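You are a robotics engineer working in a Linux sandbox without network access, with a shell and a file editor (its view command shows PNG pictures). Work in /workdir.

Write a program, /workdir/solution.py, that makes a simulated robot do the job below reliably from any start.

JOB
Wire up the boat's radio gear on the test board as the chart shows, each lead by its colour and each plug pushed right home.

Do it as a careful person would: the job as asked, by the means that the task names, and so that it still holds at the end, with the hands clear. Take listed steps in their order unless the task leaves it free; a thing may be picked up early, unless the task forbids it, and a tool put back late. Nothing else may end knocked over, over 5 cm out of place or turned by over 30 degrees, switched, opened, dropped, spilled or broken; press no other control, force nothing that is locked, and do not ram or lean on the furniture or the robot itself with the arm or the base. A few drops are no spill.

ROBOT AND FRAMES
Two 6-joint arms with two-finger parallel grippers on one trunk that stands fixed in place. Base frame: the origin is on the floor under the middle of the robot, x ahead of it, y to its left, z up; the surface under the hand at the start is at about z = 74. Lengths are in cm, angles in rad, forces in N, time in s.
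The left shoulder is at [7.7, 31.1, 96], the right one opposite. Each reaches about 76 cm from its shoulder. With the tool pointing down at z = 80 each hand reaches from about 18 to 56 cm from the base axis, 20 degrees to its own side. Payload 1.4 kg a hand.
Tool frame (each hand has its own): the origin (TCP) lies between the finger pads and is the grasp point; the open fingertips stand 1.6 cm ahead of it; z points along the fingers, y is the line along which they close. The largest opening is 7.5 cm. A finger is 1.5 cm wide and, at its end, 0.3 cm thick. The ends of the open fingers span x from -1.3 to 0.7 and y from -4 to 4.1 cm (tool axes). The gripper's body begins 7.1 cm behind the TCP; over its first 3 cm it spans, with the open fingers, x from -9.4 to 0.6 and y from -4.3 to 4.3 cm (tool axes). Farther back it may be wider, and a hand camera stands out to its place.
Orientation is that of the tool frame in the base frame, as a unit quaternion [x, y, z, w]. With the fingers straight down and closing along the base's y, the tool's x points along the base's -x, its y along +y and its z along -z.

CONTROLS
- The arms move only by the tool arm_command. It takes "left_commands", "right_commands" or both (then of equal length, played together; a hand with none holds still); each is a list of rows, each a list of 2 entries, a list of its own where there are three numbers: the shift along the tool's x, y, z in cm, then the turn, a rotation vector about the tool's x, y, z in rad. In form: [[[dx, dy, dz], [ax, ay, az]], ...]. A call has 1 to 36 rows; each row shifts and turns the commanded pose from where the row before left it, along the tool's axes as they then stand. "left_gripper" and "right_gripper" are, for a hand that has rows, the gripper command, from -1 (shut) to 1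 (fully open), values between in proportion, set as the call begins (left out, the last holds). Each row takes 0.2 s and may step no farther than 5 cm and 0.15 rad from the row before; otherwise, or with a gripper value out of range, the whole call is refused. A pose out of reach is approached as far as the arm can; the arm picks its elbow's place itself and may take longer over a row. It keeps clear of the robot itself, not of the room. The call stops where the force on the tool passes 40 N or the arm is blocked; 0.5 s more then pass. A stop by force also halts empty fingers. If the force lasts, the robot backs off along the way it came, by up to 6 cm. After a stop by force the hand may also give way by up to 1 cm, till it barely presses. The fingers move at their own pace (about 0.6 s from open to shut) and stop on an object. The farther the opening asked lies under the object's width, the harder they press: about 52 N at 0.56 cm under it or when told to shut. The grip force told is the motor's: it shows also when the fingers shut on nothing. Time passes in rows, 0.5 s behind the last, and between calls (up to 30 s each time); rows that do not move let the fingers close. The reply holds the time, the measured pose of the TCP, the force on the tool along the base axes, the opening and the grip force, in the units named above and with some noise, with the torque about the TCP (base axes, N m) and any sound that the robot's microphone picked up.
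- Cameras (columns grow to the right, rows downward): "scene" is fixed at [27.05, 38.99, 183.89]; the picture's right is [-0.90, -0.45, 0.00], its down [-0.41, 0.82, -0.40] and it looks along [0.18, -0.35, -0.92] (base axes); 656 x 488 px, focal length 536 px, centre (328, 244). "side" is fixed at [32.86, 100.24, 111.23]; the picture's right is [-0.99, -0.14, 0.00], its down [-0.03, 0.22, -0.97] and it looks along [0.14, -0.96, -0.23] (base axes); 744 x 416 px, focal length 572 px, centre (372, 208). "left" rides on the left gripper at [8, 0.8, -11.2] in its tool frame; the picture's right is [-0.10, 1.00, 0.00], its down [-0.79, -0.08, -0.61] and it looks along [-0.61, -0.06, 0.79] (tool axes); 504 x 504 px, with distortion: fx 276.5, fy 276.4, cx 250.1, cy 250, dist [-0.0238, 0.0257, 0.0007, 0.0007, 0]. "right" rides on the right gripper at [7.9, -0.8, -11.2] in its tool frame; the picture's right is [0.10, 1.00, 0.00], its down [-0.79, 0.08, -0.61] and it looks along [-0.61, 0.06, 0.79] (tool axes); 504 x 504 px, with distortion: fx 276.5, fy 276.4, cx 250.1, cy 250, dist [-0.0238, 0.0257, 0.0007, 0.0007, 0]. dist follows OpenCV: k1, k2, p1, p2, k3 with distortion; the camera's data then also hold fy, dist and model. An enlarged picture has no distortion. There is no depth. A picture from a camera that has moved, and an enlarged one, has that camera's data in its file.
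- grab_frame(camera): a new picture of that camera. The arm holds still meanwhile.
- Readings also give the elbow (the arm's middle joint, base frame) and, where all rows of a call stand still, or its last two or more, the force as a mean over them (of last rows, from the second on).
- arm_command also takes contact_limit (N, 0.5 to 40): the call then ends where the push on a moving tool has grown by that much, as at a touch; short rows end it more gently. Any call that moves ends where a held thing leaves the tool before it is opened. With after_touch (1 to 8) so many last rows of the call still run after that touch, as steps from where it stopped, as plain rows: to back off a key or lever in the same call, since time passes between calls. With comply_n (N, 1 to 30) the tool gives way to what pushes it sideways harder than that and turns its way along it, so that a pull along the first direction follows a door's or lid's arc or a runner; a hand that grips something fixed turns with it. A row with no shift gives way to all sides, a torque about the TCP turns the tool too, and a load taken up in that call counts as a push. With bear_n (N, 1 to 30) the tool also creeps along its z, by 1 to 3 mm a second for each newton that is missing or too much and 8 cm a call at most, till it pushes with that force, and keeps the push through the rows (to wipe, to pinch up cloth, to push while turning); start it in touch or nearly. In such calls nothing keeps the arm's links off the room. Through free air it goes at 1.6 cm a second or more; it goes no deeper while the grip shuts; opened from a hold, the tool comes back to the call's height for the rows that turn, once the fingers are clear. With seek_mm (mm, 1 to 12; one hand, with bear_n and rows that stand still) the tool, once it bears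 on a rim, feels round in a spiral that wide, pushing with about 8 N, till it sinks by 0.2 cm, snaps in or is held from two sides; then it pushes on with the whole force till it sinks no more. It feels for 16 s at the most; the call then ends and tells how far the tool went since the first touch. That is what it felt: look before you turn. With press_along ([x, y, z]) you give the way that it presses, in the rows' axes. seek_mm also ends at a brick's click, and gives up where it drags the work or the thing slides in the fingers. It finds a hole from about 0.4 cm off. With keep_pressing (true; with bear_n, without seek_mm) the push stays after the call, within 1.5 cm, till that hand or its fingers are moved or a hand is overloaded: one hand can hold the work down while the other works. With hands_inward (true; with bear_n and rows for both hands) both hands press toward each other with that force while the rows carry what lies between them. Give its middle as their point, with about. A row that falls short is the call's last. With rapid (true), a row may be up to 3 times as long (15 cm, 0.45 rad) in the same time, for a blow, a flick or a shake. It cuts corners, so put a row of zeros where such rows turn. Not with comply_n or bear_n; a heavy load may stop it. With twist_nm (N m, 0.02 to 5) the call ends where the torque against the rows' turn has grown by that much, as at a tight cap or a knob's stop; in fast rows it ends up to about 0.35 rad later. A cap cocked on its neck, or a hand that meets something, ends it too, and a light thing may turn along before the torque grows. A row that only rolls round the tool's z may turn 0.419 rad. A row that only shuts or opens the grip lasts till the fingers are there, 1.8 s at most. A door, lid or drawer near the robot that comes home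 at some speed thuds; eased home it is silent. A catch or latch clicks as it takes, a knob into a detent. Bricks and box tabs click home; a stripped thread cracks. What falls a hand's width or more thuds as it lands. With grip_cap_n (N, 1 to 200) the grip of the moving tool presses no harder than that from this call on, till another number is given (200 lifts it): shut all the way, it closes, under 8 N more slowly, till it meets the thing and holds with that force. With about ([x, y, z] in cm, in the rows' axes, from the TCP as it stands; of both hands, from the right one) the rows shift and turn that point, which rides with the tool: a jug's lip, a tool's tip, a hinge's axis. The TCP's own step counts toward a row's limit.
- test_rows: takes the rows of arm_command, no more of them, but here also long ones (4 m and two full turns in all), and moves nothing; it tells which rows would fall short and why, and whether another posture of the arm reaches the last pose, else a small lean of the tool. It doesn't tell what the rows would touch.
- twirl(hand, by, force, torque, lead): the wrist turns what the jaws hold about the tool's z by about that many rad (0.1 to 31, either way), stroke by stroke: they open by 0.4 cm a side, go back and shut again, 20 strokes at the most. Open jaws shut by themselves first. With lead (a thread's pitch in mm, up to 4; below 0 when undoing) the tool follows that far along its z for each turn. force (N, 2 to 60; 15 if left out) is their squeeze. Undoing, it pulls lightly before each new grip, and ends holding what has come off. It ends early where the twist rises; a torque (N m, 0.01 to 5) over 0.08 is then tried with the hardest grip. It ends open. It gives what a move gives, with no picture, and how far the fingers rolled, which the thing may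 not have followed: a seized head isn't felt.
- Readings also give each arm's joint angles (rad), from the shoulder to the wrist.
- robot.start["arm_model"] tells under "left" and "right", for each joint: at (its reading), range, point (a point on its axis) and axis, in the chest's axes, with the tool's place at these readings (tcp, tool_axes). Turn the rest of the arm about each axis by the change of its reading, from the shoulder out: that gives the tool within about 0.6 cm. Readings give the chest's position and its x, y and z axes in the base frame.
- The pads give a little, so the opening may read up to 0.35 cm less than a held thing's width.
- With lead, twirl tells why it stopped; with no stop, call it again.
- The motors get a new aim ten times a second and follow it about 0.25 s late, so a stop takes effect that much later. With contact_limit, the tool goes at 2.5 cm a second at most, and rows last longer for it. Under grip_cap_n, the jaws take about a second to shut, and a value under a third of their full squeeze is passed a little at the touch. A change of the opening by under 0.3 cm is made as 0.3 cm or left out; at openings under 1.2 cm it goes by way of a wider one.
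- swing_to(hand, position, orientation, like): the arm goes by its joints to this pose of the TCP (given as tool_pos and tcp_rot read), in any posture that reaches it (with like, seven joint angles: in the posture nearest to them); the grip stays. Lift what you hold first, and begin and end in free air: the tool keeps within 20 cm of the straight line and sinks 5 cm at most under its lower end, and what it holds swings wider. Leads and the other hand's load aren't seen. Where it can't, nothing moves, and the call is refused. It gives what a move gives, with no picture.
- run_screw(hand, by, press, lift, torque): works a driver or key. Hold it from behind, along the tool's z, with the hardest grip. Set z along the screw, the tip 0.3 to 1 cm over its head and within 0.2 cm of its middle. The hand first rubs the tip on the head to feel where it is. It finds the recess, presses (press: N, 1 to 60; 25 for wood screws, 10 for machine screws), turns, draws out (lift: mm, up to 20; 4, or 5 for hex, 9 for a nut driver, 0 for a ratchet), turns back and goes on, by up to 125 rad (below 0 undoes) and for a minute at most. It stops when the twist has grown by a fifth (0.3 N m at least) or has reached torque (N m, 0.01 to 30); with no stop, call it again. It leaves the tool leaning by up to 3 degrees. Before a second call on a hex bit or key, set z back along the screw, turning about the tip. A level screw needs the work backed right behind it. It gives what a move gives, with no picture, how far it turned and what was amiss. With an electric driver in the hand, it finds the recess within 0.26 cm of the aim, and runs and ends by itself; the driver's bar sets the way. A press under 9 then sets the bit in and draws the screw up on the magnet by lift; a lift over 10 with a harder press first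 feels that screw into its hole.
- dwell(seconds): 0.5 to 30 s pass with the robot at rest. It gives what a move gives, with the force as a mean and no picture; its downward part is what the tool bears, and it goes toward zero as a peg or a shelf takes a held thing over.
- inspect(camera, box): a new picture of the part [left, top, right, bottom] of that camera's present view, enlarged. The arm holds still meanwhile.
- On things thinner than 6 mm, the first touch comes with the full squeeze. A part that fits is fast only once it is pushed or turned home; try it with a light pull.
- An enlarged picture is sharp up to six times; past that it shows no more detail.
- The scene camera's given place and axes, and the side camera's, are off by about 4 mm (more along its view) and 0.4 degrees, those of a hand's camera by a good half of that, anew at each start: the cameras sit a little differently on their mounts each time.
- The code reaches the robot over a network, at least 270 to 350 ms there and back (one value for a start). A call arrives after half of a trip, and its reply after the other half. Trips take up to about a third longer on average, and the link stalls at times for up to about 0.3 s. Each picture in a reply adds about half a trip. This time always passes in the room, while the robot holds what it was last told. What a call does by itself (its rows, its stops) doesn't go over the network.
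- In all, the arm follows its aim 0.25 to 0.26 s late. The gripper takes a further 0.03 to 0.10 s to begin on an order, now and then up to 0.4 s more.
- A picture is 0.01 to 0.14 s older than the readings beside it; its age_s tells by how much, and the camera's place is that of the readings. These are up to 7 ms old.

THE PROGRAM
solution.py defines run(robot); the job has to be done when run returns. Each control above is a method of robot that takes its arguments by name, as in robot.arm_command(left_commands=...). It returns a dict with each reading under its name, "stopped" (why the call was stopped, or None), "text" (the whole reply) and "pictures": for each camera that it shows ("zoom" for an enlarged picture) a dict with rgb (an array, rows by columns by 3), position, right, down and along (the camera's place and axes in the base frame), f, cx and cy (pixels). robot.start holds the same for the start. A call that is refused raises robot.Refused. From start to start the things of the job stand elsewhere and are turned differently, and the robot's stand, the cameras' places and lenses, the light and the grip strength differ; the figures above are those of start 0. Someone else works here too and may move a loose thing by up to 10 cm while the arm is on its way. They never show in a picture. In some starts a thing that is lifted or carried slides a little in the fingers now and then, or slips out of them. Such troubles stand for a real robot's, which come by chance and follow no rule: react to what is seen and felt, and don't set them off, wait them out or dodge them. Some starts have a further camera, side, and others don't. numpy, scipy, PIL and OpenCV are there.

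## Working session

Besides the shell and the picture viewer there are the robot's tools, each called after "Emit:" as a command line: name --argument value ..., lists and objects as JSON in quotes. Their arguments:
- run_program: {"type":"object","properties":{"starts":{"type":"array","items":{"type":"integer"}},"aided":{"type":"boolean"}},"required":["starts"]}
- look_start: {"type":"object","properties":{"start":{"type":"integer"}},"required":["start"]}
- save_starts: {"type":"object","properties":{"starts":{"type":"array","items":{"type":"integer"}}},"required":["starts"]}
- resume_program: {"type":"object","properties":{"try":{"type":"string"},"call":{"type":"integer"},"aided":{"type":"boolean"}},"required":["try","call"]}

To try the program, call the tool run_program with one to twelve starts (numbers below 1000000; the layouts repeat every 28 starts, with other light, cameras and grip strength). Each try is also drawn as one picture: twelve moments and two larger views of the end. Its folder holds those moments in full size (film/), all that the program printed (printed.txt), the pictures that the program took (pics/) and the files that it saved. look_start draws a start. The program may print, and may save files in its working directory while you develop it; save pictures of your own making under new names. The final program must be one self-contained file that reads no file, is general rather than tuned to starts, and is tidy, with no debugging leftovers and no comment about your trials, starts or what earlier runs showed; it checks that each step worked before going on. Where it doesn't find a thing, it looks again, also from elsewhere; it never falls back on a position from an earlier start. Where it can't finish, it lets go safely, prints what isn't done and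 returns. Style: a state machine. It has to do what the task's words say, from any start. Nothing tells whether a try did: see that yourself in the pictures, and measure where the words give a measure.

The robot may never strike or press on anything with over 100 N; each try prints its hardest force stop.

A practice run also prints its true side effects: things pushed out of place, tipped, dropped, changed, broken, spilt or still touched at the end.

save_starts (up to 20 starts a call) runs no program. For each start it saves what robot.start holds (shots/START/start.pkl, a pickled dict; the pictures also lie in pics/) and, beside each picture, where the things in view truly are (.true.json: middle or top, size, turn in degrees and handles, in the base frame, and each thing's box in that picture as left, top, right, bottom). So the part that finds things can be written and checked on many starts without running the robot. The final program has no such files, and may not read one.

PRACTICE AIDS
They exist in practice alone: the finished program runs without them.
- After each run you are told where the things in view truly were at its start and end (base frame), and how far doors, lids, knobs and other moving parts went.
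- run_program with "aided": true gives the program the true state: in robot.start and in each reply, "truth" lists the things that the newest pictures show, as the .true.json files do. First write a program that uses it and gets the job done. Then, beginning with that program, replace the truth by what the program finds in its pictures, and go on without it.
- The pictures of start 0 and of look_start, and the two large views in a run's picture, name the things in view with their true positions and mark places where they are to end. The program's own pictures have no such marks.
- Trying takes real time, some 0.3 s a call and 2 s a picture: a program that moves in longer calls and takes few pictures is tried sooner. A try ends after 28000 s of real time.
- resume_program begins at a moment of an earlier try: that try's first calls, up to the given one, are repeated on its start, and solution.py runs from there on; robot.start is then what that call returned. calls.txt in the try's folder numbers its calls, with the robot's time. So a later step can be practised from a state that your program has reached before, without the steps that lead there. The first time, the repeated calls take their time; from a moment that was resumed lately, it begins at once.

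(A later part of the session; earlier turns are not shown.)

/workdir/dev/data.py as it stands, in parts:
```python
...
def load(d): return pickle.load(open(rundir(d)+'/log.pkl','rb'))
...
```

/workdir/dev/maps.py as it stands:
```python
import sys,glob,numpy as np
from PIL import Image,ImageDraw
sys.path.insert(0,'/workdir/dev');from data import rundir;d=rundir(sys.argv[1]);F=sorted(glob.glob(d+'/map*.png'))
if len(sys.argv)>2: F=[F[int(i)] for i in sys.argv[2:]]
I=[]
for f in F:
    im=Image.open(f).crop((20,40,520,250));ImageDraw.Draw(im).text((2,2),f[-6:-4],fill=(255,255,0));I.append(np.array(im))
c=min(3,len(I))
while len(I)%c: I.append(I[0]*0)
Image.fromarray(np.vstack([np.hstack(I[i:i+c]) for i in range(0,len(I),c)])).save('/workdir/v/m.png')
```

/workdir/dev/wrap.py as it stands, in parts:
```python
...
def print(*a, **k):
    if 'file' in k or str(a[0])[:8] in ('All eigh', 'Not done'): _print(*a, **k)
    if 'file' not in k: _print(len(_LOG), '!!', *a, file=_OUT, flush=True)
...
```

View /workdir/v/m.png

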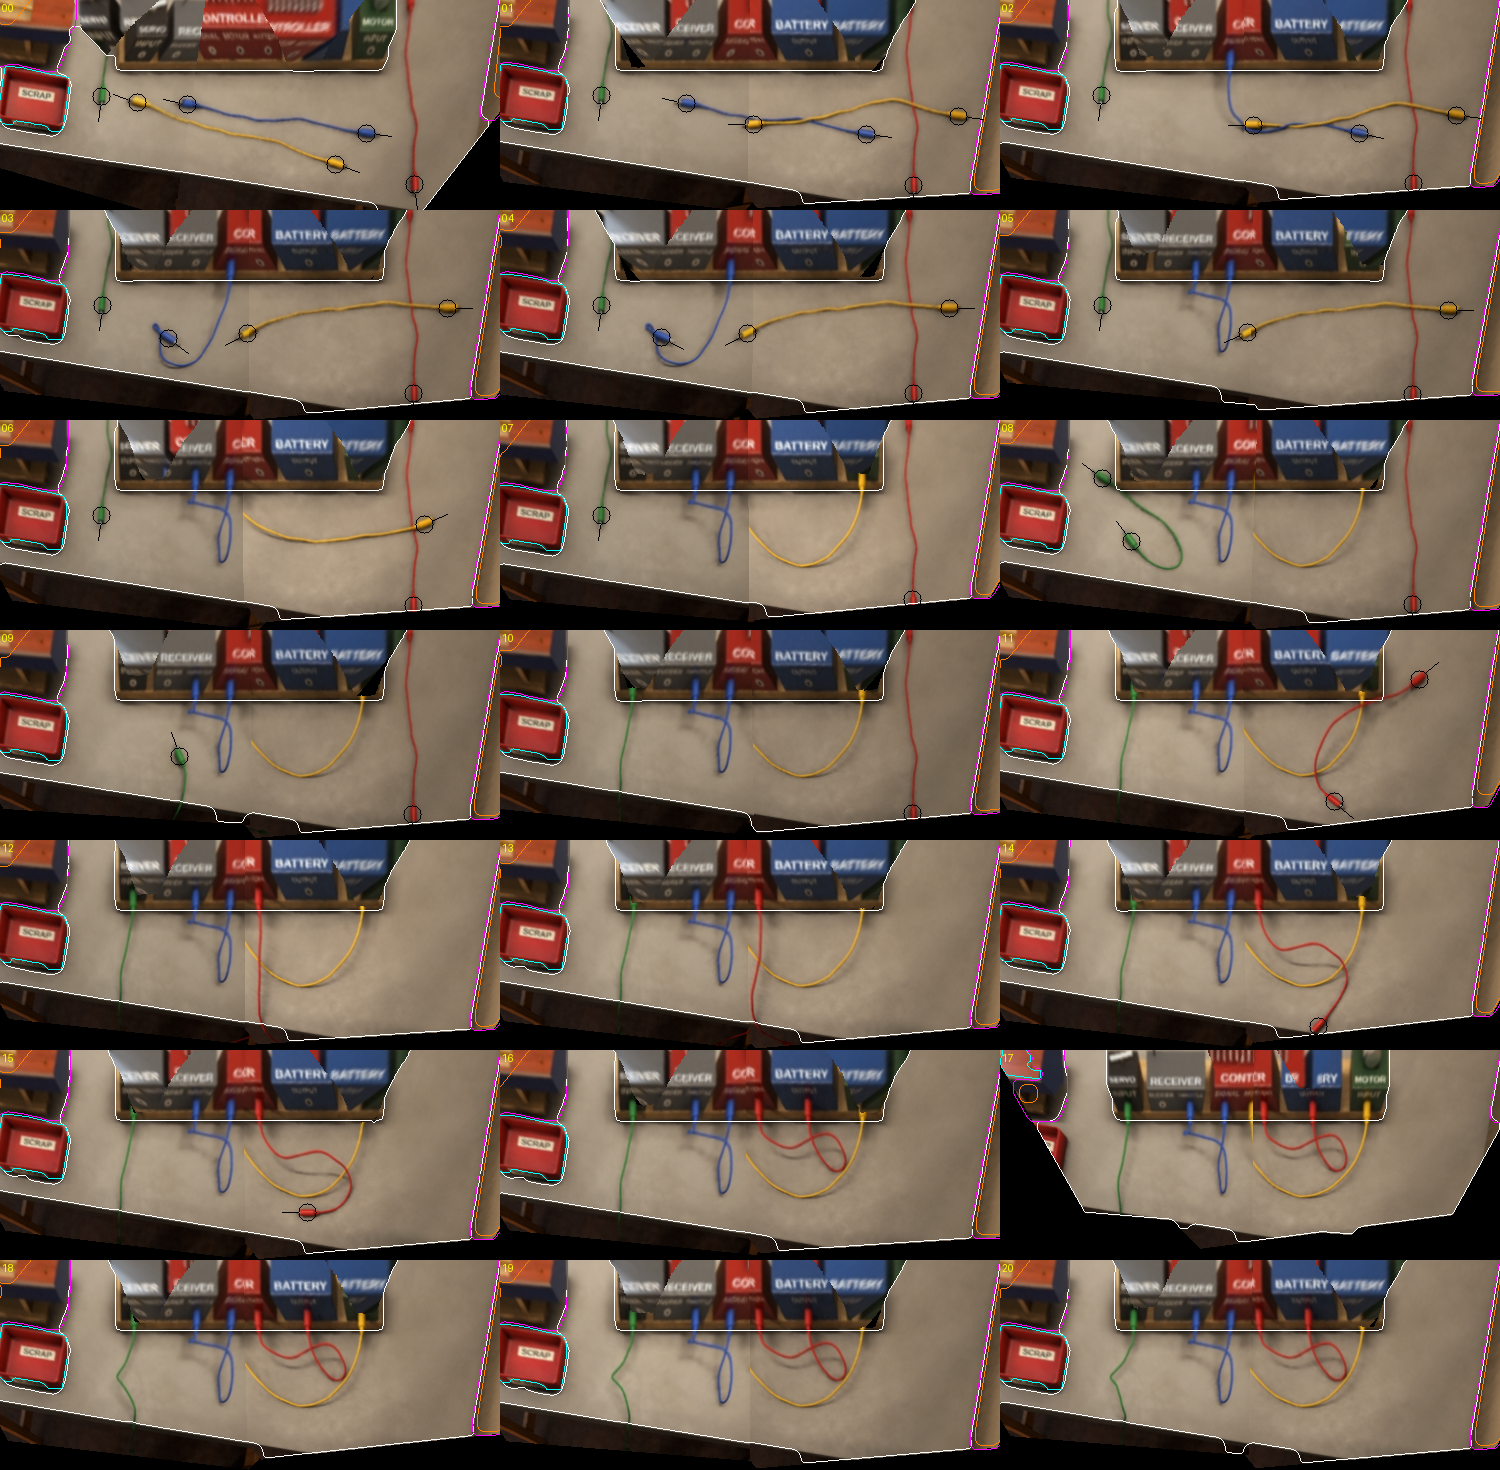

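```bash
cd /workdir; f(){ awk -v a=$2 -v b=$3 '$1>=a && $1<=b' runs/$1/dev.txt | grep -vE 'camera shift|seated\?|refit|== |view | board |plugs ' | sed -E 's/  +/ /g' | cut -c1-130; }; echo 2; f 029_start2 296 324; echo 4; f 029_start4 166 177;  f 029_start4 316 326; f 029_start4 471 492
```

```text
2
296 shut [ 0.11 0.02 -0.52] 1.11
298 hold [ 0.06 -0.02 0.03] [-3.07 4.87] 0.50 1.11
300 gate 0.63 [-0.31 -0.16 0.41] [-0.09 -0.88 0.72]
301 hold [ 0.08 -0.07 0.06] [-2.29 3.6 ] 0.31 1.09
304 holder [0.23 0.07 0.16] [1.8 5.9 7. ]
305 first [-3.38 0.74 0.07]
306 hold [-0.06 -0.06 0.03] [-1.24 7.26] 0.36 1.09
306 ring [ 0.01 -0.01 -0.3 ] 0.57
307 run [-0.24 -0.57 0.31]
309 hold [-0.08 -0.12 0.06] [1.37 5.75] 0.33 1.09
309 ring [ 0. -0.03 -0.43] 0.53
309 run [-0.54 0.06 0.03]
311 push 15 [0.16 0.04 0.44] [-0.62 -0.37 -1.12]
312 first [-3.54 0.68 -1.57]
313 hold [-0.49 -0. 0.02] [-1.09 14.98] 0.44 1.09
313 ring [-0.06 0.01 -0.17] 0.89
314 run [-0.51 -0.4 1.37]
316 hold [-0.33 -0.1 0.06] [ 3.52 10.64] 0.33 1.09
316 ring [-0.07 0.03 -0.48] 0.35
316 run [-0.34 0.02 0.51]
317 run [-0.36 -0. 0.45]
318 run [-0.37 -0.01 0.42]
319 run [-0.39 -0.02 0.42]
320 run [-0.4 -0.02 0.41]
321 run [-0.41 -0.02 0.4 ]
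322 run [-0.43 -0.02 0.39]
323 run [-0.44 -0.03 0.38]
324 run [-0.45 -0.06 0.37]
324 !! line_up: the pin does not come to rest before its socket
4
167 holder [ 0.3 -0.6 1.39] [ 1.8 -0.97 7. ]
168 first [-3.53 -0.31 0.04]
169 hold [-0.24 0.08 0.11] [-0.19 3.56] 0.81 1.09
169 ring [-0.03 -0.16 -0.38] 1.00
171 hold [-0.26 0.09 0.09] [-0.2 3.38] 0.74 1.09
171 ring [-0.02 -0.09 -0.5 ] 0.18
171 run [-0.53 -0.12 0.07]
172 run [-0.34 -0.11 0.18]
173 run [-0.42 -0.07 0.03]
175 push 15 [ 0.8 -0.02 -0.3 ] [ 0.37 -0.3 1.2 ]
176 push 18 [ 1.81 -0.05 0.62] [0.7 0.08 1.24]
316 TASK green [-17.4 26.6] 24.00 left [35. 7. 12.] False 3.20 cost 1.71 socket 17.00 None None None
321 hover 0.84 [-0.67 -0.95 0.31] [-1.06 -0.68]
322 above [0.37 0.46 2.42]
323 above [0.37 0.46 2.42]
324 above [0.37 0.45 2.42]
325 above [0.37 0.45 2.42]
325 !! take: the hand does not get to the plug
471 TASK green [-15.2 24.2] -30.00 left [ 35. 0. -12.] False 3.20 cost 1.76 socket 17.00 None None None
476 hover 0.84 [0.79 0.34 1.01] [-0.72 -0.47]
477 above [-0.02 0.28 -0.03]
478 STOPPED arm_command stopped in row 6 (left hand): the force on the tool passed its limit at 40 N (the readings are from after 
478 !! take: arm_command stopped: stopped in row 6 (left hand): the force on the tool passed its limit at 40 N (the readings are f
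485 TASK green [-15. 24.2] -30.00 left [35. 0. 0.] False 2.40 cost 3.97 socket 17.00 None None None
490 hover 0.82 [0.18 0.27 1.09] [-0.86 -1.57]
491 above [ 0.17 -0.17 0.09]
492 down [-0.19 0.09 -0.21] [-4.2, 0.8, 10.2]
```

```bash
cd /workdir; f(){ awk -v a=$2 -v b=$3 '$1>=a && $1<=b' runs/$1/dev.txt | grep -vE 'camera shift|seated\?|refit|== |view | board |plugs | run | first' | sed -E 's/  +/ /g' | cut -c1-130; }; echo 3; f 029_start3 313 374; f 029_start3 394 420; python dev/maps.py 029_start4 6 7 8 9 10 11 12 13 14 15 16 17
```

```text
3
317 hover 0.87 [-1.95 -0.73 0.05] [-2.48 5.4 ]
318 above [0.06 0.1 0.06]
319 down [-0.05 0.06 -0.45] [1.2, 1.2, 4.5]
320 down [-0.05 0.05 -0.46] [0.6, 1.7, 9.0]
321 shut [-0.73 0.27 -0.48] 1.10
323 hold [-0.61 -0.23 -0.03] [-0.11 9.1 ] 0.71 1.10
325 gate 0.58 [-0.4 0.75 0.53] [ 1.16 1.4 -1.05]
326 hold [-0.69 -0.08 0.03] [ 0.69 14.37] 0.61 1.10
329 holder [-0.06 0.03 -0.02] [ 1.8 15.43 6.6 ]
331 hold [-0.76 -0.11 -0.04] [-0.43 8.55] 0.57 1.10
331 ring [ 0.02 -0.28 -0.18] 1.00
335 hold [-0.73 -0.09 -0.04] [-0.41 8.79] 0.71 1.10
335 ring [ 0.02 -0.34 -0.34] 0.33
339 push 15 [0.29 0.04 0.14] [-0. 0.02 -0.03]
341 hold [-0.74 -0.13 -0.03] [-0.41 8.48] 0.60 1.10
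341 ring [ 0.04 -0.3 -0.22] 0.64
345 hold [-0.73 -0.11 -0.06] [-0.59 8.69] 0.71 1.10
345 ring [ 0.01 -0.32 -0.33] 0.58
349 push 15 [0.17 0.02 0.11] [ 0.06 0. -0.04]
351 hold [-0.8 -0.11 -0.04] [-0.08 8.22] 0.62 1.10
351 ring [ 0.02 -0.28 -0.21] 0.81
355 hold [-0.75 -0.09 -0.04] [-0.56 8.68] 0.71 1.10
355 ring [ 0.03 -0.32 -0.34] 0.26
357 push 15 [ 0.28 -0.01 0.03] [ 0.1 0.02 -0.03]
359 hold [-0.77 -0.11 -0.05] [-0.54 8.13] 0.57 1.10
359 ring [ 0.03 -0.28 -0.22] 0.53
363 hold [-0.76 -0.13 -0.06] [-0.59 8.02] 0.71 1.10
363 ring [ 0.02 -0.28 -0.39] 0.28
366 push 15 [ 0.12 -0.05 0.13] [ 0.18 0.03 -0.02]
368 hold [-0.8 -0.1 -0.05] [-0.45 8.27] 0.71 1.10
368 ring [ 0. -0.29 -0.2 ] 1.00
371 hold [-0.74 -0.11 -0.04] [-0.51 8.6 ] 0.71 1.10
371 ring [-0.02 -0.34 -0.33] 0.40
374 push 15 [0.34 0. 0.09] [ 0.2 0.02 -0.01]
374 !! push_home: the red plug does not go home
397 hover 0.83 [-0.53 0.45 -0.37] [7.77 4.94]
398 above [0.13 0.18 0.16]
399 down [ 0.03 0.12 -0.42] [0.1, 0.6, 3.9]
400 down [ 0.05 0.15 -0.46] [-4.4, -0.2, 10.5]
401 shut [ 0.26 0.49 -0.53] 1.09
403 hold [ 0.11 -0.1 0.18] [-0.56 10.3 ] 0.76 1.09
405 gate 0.60 [-0.25 0.54 0.29] [1.12 1.43 0.16]
406 hold [ 0.11 -0.1 0.17] [ 0.54 10.28] 0.57 1.09
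409 holder [ 0.01 -0.16 0.22] [ 1.8 15.43 6.6 ]
411 hold [ 0.07 -0.11 0.19] [-0.39 10.18] 0.60 1.09
411 ring [ 0.05 -0.18 -0.06] 0.71
413 hold [ 0.08 -0.15 0.17] [-0.27 10.25] 0.64 1.09
413 ring [ 0.04 -0.15 -0.19] 0.25
416 heard snap
416 push 15 [ 0.87 -0. 0.04] snap [ 0.02 -0.16 0.2 ]
```

View /workdir/v/m.png

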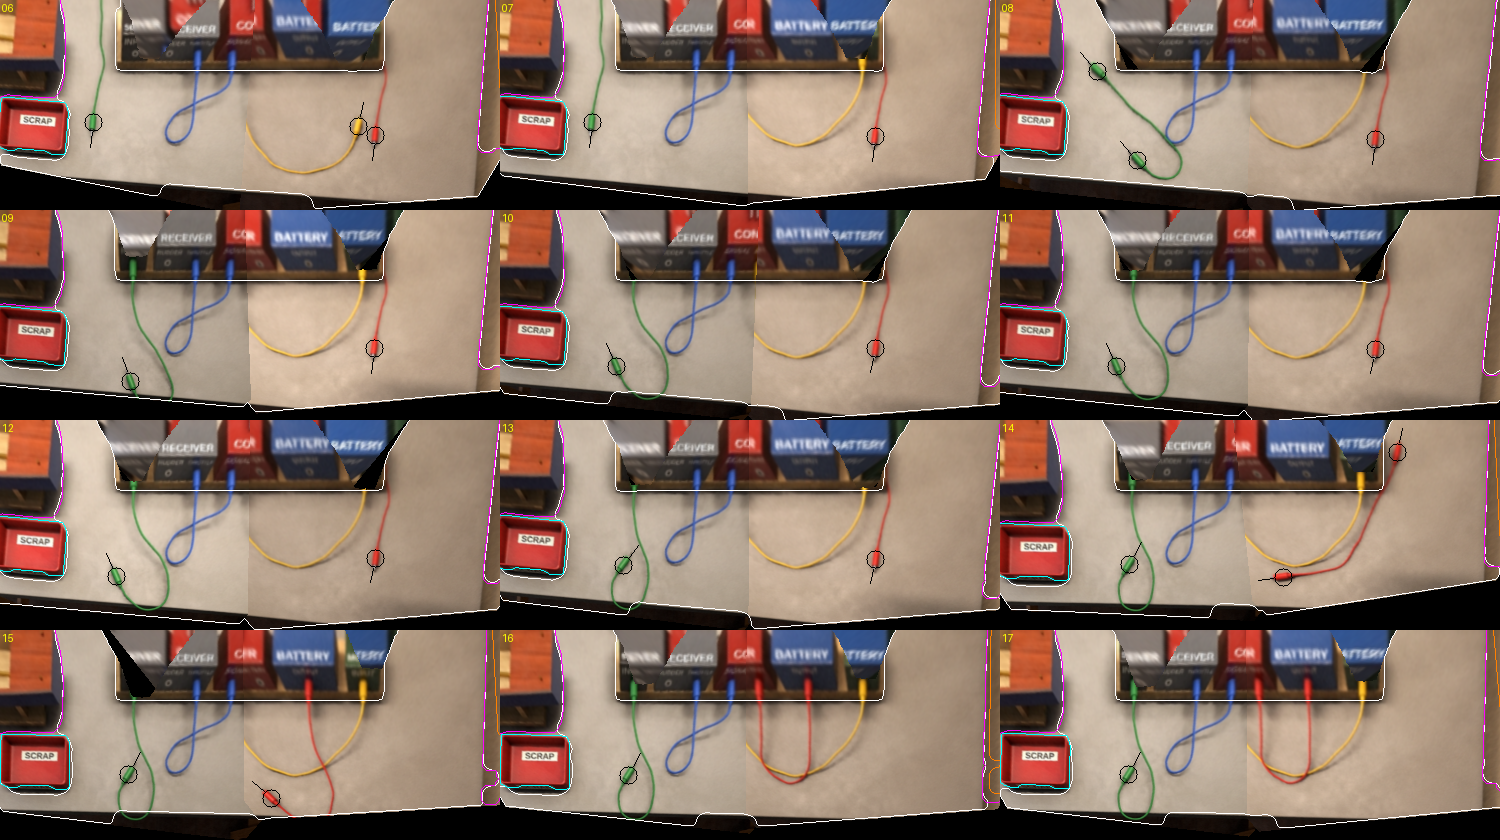

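```bash
cd /workdir; cat dev/slim.py | head -30; python - <<'E'
import pickle,numpy as np
L=pickle.load(open('runs/029_start4/log.pkl','rb'))
for i in (73,320,322,323,477,478,491,492):
    n,k,r=L[i];print(i,n,len(k.get('left_commands',[])),r['text'][:330].replace('\n',' | '));print('   ',r.get('left_tool_pos'),r.get('left_joint angles'),r.get('left_contact_force'),r.get('left_elbow'))
E
```

```text
"""slim.py RUN name [regex of dev.txt lines whose call numbers are kept] -> /tmp/slim_RUN_name.pkl"""
import sys,re;sys.path.insert(0,'/workdir/dev')
from replay import *
run,name=sys.argv[1:3]
keep={int(l.split()[0]) for l in open(rundir(run)+'/dev.txt') if re.search(sys.argv[3],l)}
C=capture(run,(name,),keep);pickle.dump(C,open(f'/tmp/slim_{run}_{name}.pkl','wb'));print(run,len(C))
73 swing_to 0 time_s: 150.6 | left_tool_pos: [27.62, 12.07, 101.47] | left_tcp_rot: [0.006, 0.984, -0.028, 0.176] | left_contact_force: [-0.2, 0.3, 0.0] | left_ft_torque: [-0.03, 0.0, -0.06] | left_grip_width: 0.0 | left_grasp_force: 44.7 | left_joint angles: [0.705, -0.113, 0.0, 1.791, 1.155, 1.754, 0.665] | left_elbow: [5.22, 30.6, 122.18] | right_tool_pos: 
    [27.62, 12.07, 101.47] [0.705, -0.113, 0.0, 1.791, 1.155, 1.754, 0.665] [-0.2, 0.3, 0.0] [5.22, 30.6, 122.18]
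320 arm_command 5 time_s: 655.9 | left_tool_pos: [29.79, 12.84, 80.73] | left_tcp_rot: [-0.307, 0.892, 0.157, 0.292] | left_contact_force: [0.4, 0.7, 1.0] | left_mean force: [0.36, -0.07, 1.3] | left_ft_torque: [0.06, 0.07, 0.0] | left_grip_width: 3.2 | left_grasp_force: 0.1 | left_joint angles: [0.862, 0.38, 0.0, 2.155, 0.696, 2.241, 1.557] | left_elbow: [13.7, 2
    [29.79, 12.84, 80.73] [0.862, 0.38, 0.0, 2.155, 0.696, 2.241, 1.557] [0.4, 0.7, 1.0] [13.7, 20.99, 120.5]
322 arm_command 7 time_s: 657.7 | left_tool_pos: [29.4, 12.48, 80.58] | left_tcp_rot: [-0.301, 0.894, 0.157, 0.293] | left_contact_force: [0.3, 1.1, 1.1] | left_ft_torque: [0.03, 0.02, -0.01] | left_grip_width: 3.2 | left_grasp_force: 0.0 | left_joint angles: [0.881, 0.387, 0.0, 2.154, 0.7, 2.241, 1.566] | left_elbow: [13.6, 20.78, 120.5] | left hand out of reach,
    [29.4, 12.48, 80.58] [0.881, 0.387, 0.0, 2.154, 0.7, 2.241, 1.566] [0.3, 1.1, 1.1] [13.6, 20.78, 120.5]
323 arm_command 6 time_s: 658.8 | left_tool_pos: [29.4, 12.48, 80.58] | left_tcp_rot: [-0.302, 0.894, 0.156, 0.293] | left_contact_force: [0.3, 1.1, 1.4] | left_ft_torque: [0.0, 0.04, -0.04] | left_grip_width: 3.2 | left_grasp_force: 0.1 | left_joint angles: [0.881, 0.387, 0.0, 2.154, 0.702, 2.241, 1.566] | left_elbow: [13.6, 20.78, 120.5] | left hand out of reach
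    [29.4, 12.48, 80.58] [0.881, 0.387, 0.0, 2.154, 0.702, 2.241, 1.566] [0.3, 1.1, 1.4] [13.6, 20.78, 120.5]
477 arm_command 7 time_s: 949.7 | left_tool_pos: [31.45, 13.51, 78.66] | left_tcp_rot: [0.335, 0.879, -0.127, 0.314] | left_contact_force: [-0.2, 0.3, 1.6] | left_mean force: [-0.47, -0.04, 1.68] | left_ft_torque: [0.06, 0.04, 0.03] | left_grip_width: 3.2 | left_grasp_force: 0.1 | left_joint angles: [0.518, 0.164, 0.0, 2.709, -0.41, 1.426, -0.157] | left_elbow: [1
    [31.45, 13.51, 78.66] [0.518, 0.164, 0.0, 2.709, -0.41, 1.426, -0.157] [-0.2, 0.3, 1.6] [11.5, 26.89, 122.0]
478 arm_command 9 time_s: 951.7 | left_tool_pos: [31.56, 13.36, 76.79] | left_tcp_rot: [0.335, 0.88, -0.127, 0.313] | left_contact_force: [-2.2, 1.7, 7.2] | left_ft_torque: [0.09, -0.06, 0.05] | left_grip_width: 3.2 | left_grasp_force: 0.2 | left_joint angles: [0.52, 0.271, 0.0, 2.712, -0.518, 1.426, -0.155] | left_elbow: [13.9, 25.52, 121.38] | right_tool_pos: [2
    [31.56, 13.36, 76.79] [0.52, 0.271, 0.0, 2.712, -0.518, 1.426, -0.155] [-2.2, 1.7, 7.2] [13.9, 25.52, 121.38]
491 arm_command 7 time_s: 971.7 | left_tool_pos: [31.34, 12.76, 78.93] | left_tcp_rot: [0.239, 0.911, -0.097, 0.323] | left_contact_force: [-0.8, -0.7, 0.8] | left_mean force: [-0.37, -0.24, 1.27] | left_ft_torque: [0.03, 0.03, 0.05] | left_grip_width: 2.4 | left_grasp_force: 0.0 | left_joint angles: [0.606, 0.157, 0.0, 2.698, -0.401, 1.607, 0.08] | left_elbow: [1
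    [31.34, 12.76, 78.93] [0.606, 0.157, 0.0, 2.698, -0.401, 1.607, 0.08] [-0.8, -0.7, 0.8] [11.02, 26.49, 122.11]
492 arm_command 10 time_s: 974.5 | left_tool_pos: [30.97, 13.0, 76.83] | left_tcp_rot: [0.241, 0.909, -0.097, 0.325] | left_contact_force: [-4.2, 0.8, 10.2] | left_mean force: [-4.64, 1.4, 11.38] | left_ft_torque: [0.19, 0.07, 0.11] | left_grip_width: 2.4 | left_grasp_force: 0.0 | left_joint angles: [0.607, 0.26, 0.0, 2.737, -0.548, 1.607, 0.077] | left_elbow: [13.
    [30.97, 13.0, 76.83] [0.607, 0.26, 0.0, 2.737, -0.548, 1.607, 0.077] [-4.2, 0.8, 10.2] [13.19, 25.01, 121.5]
```

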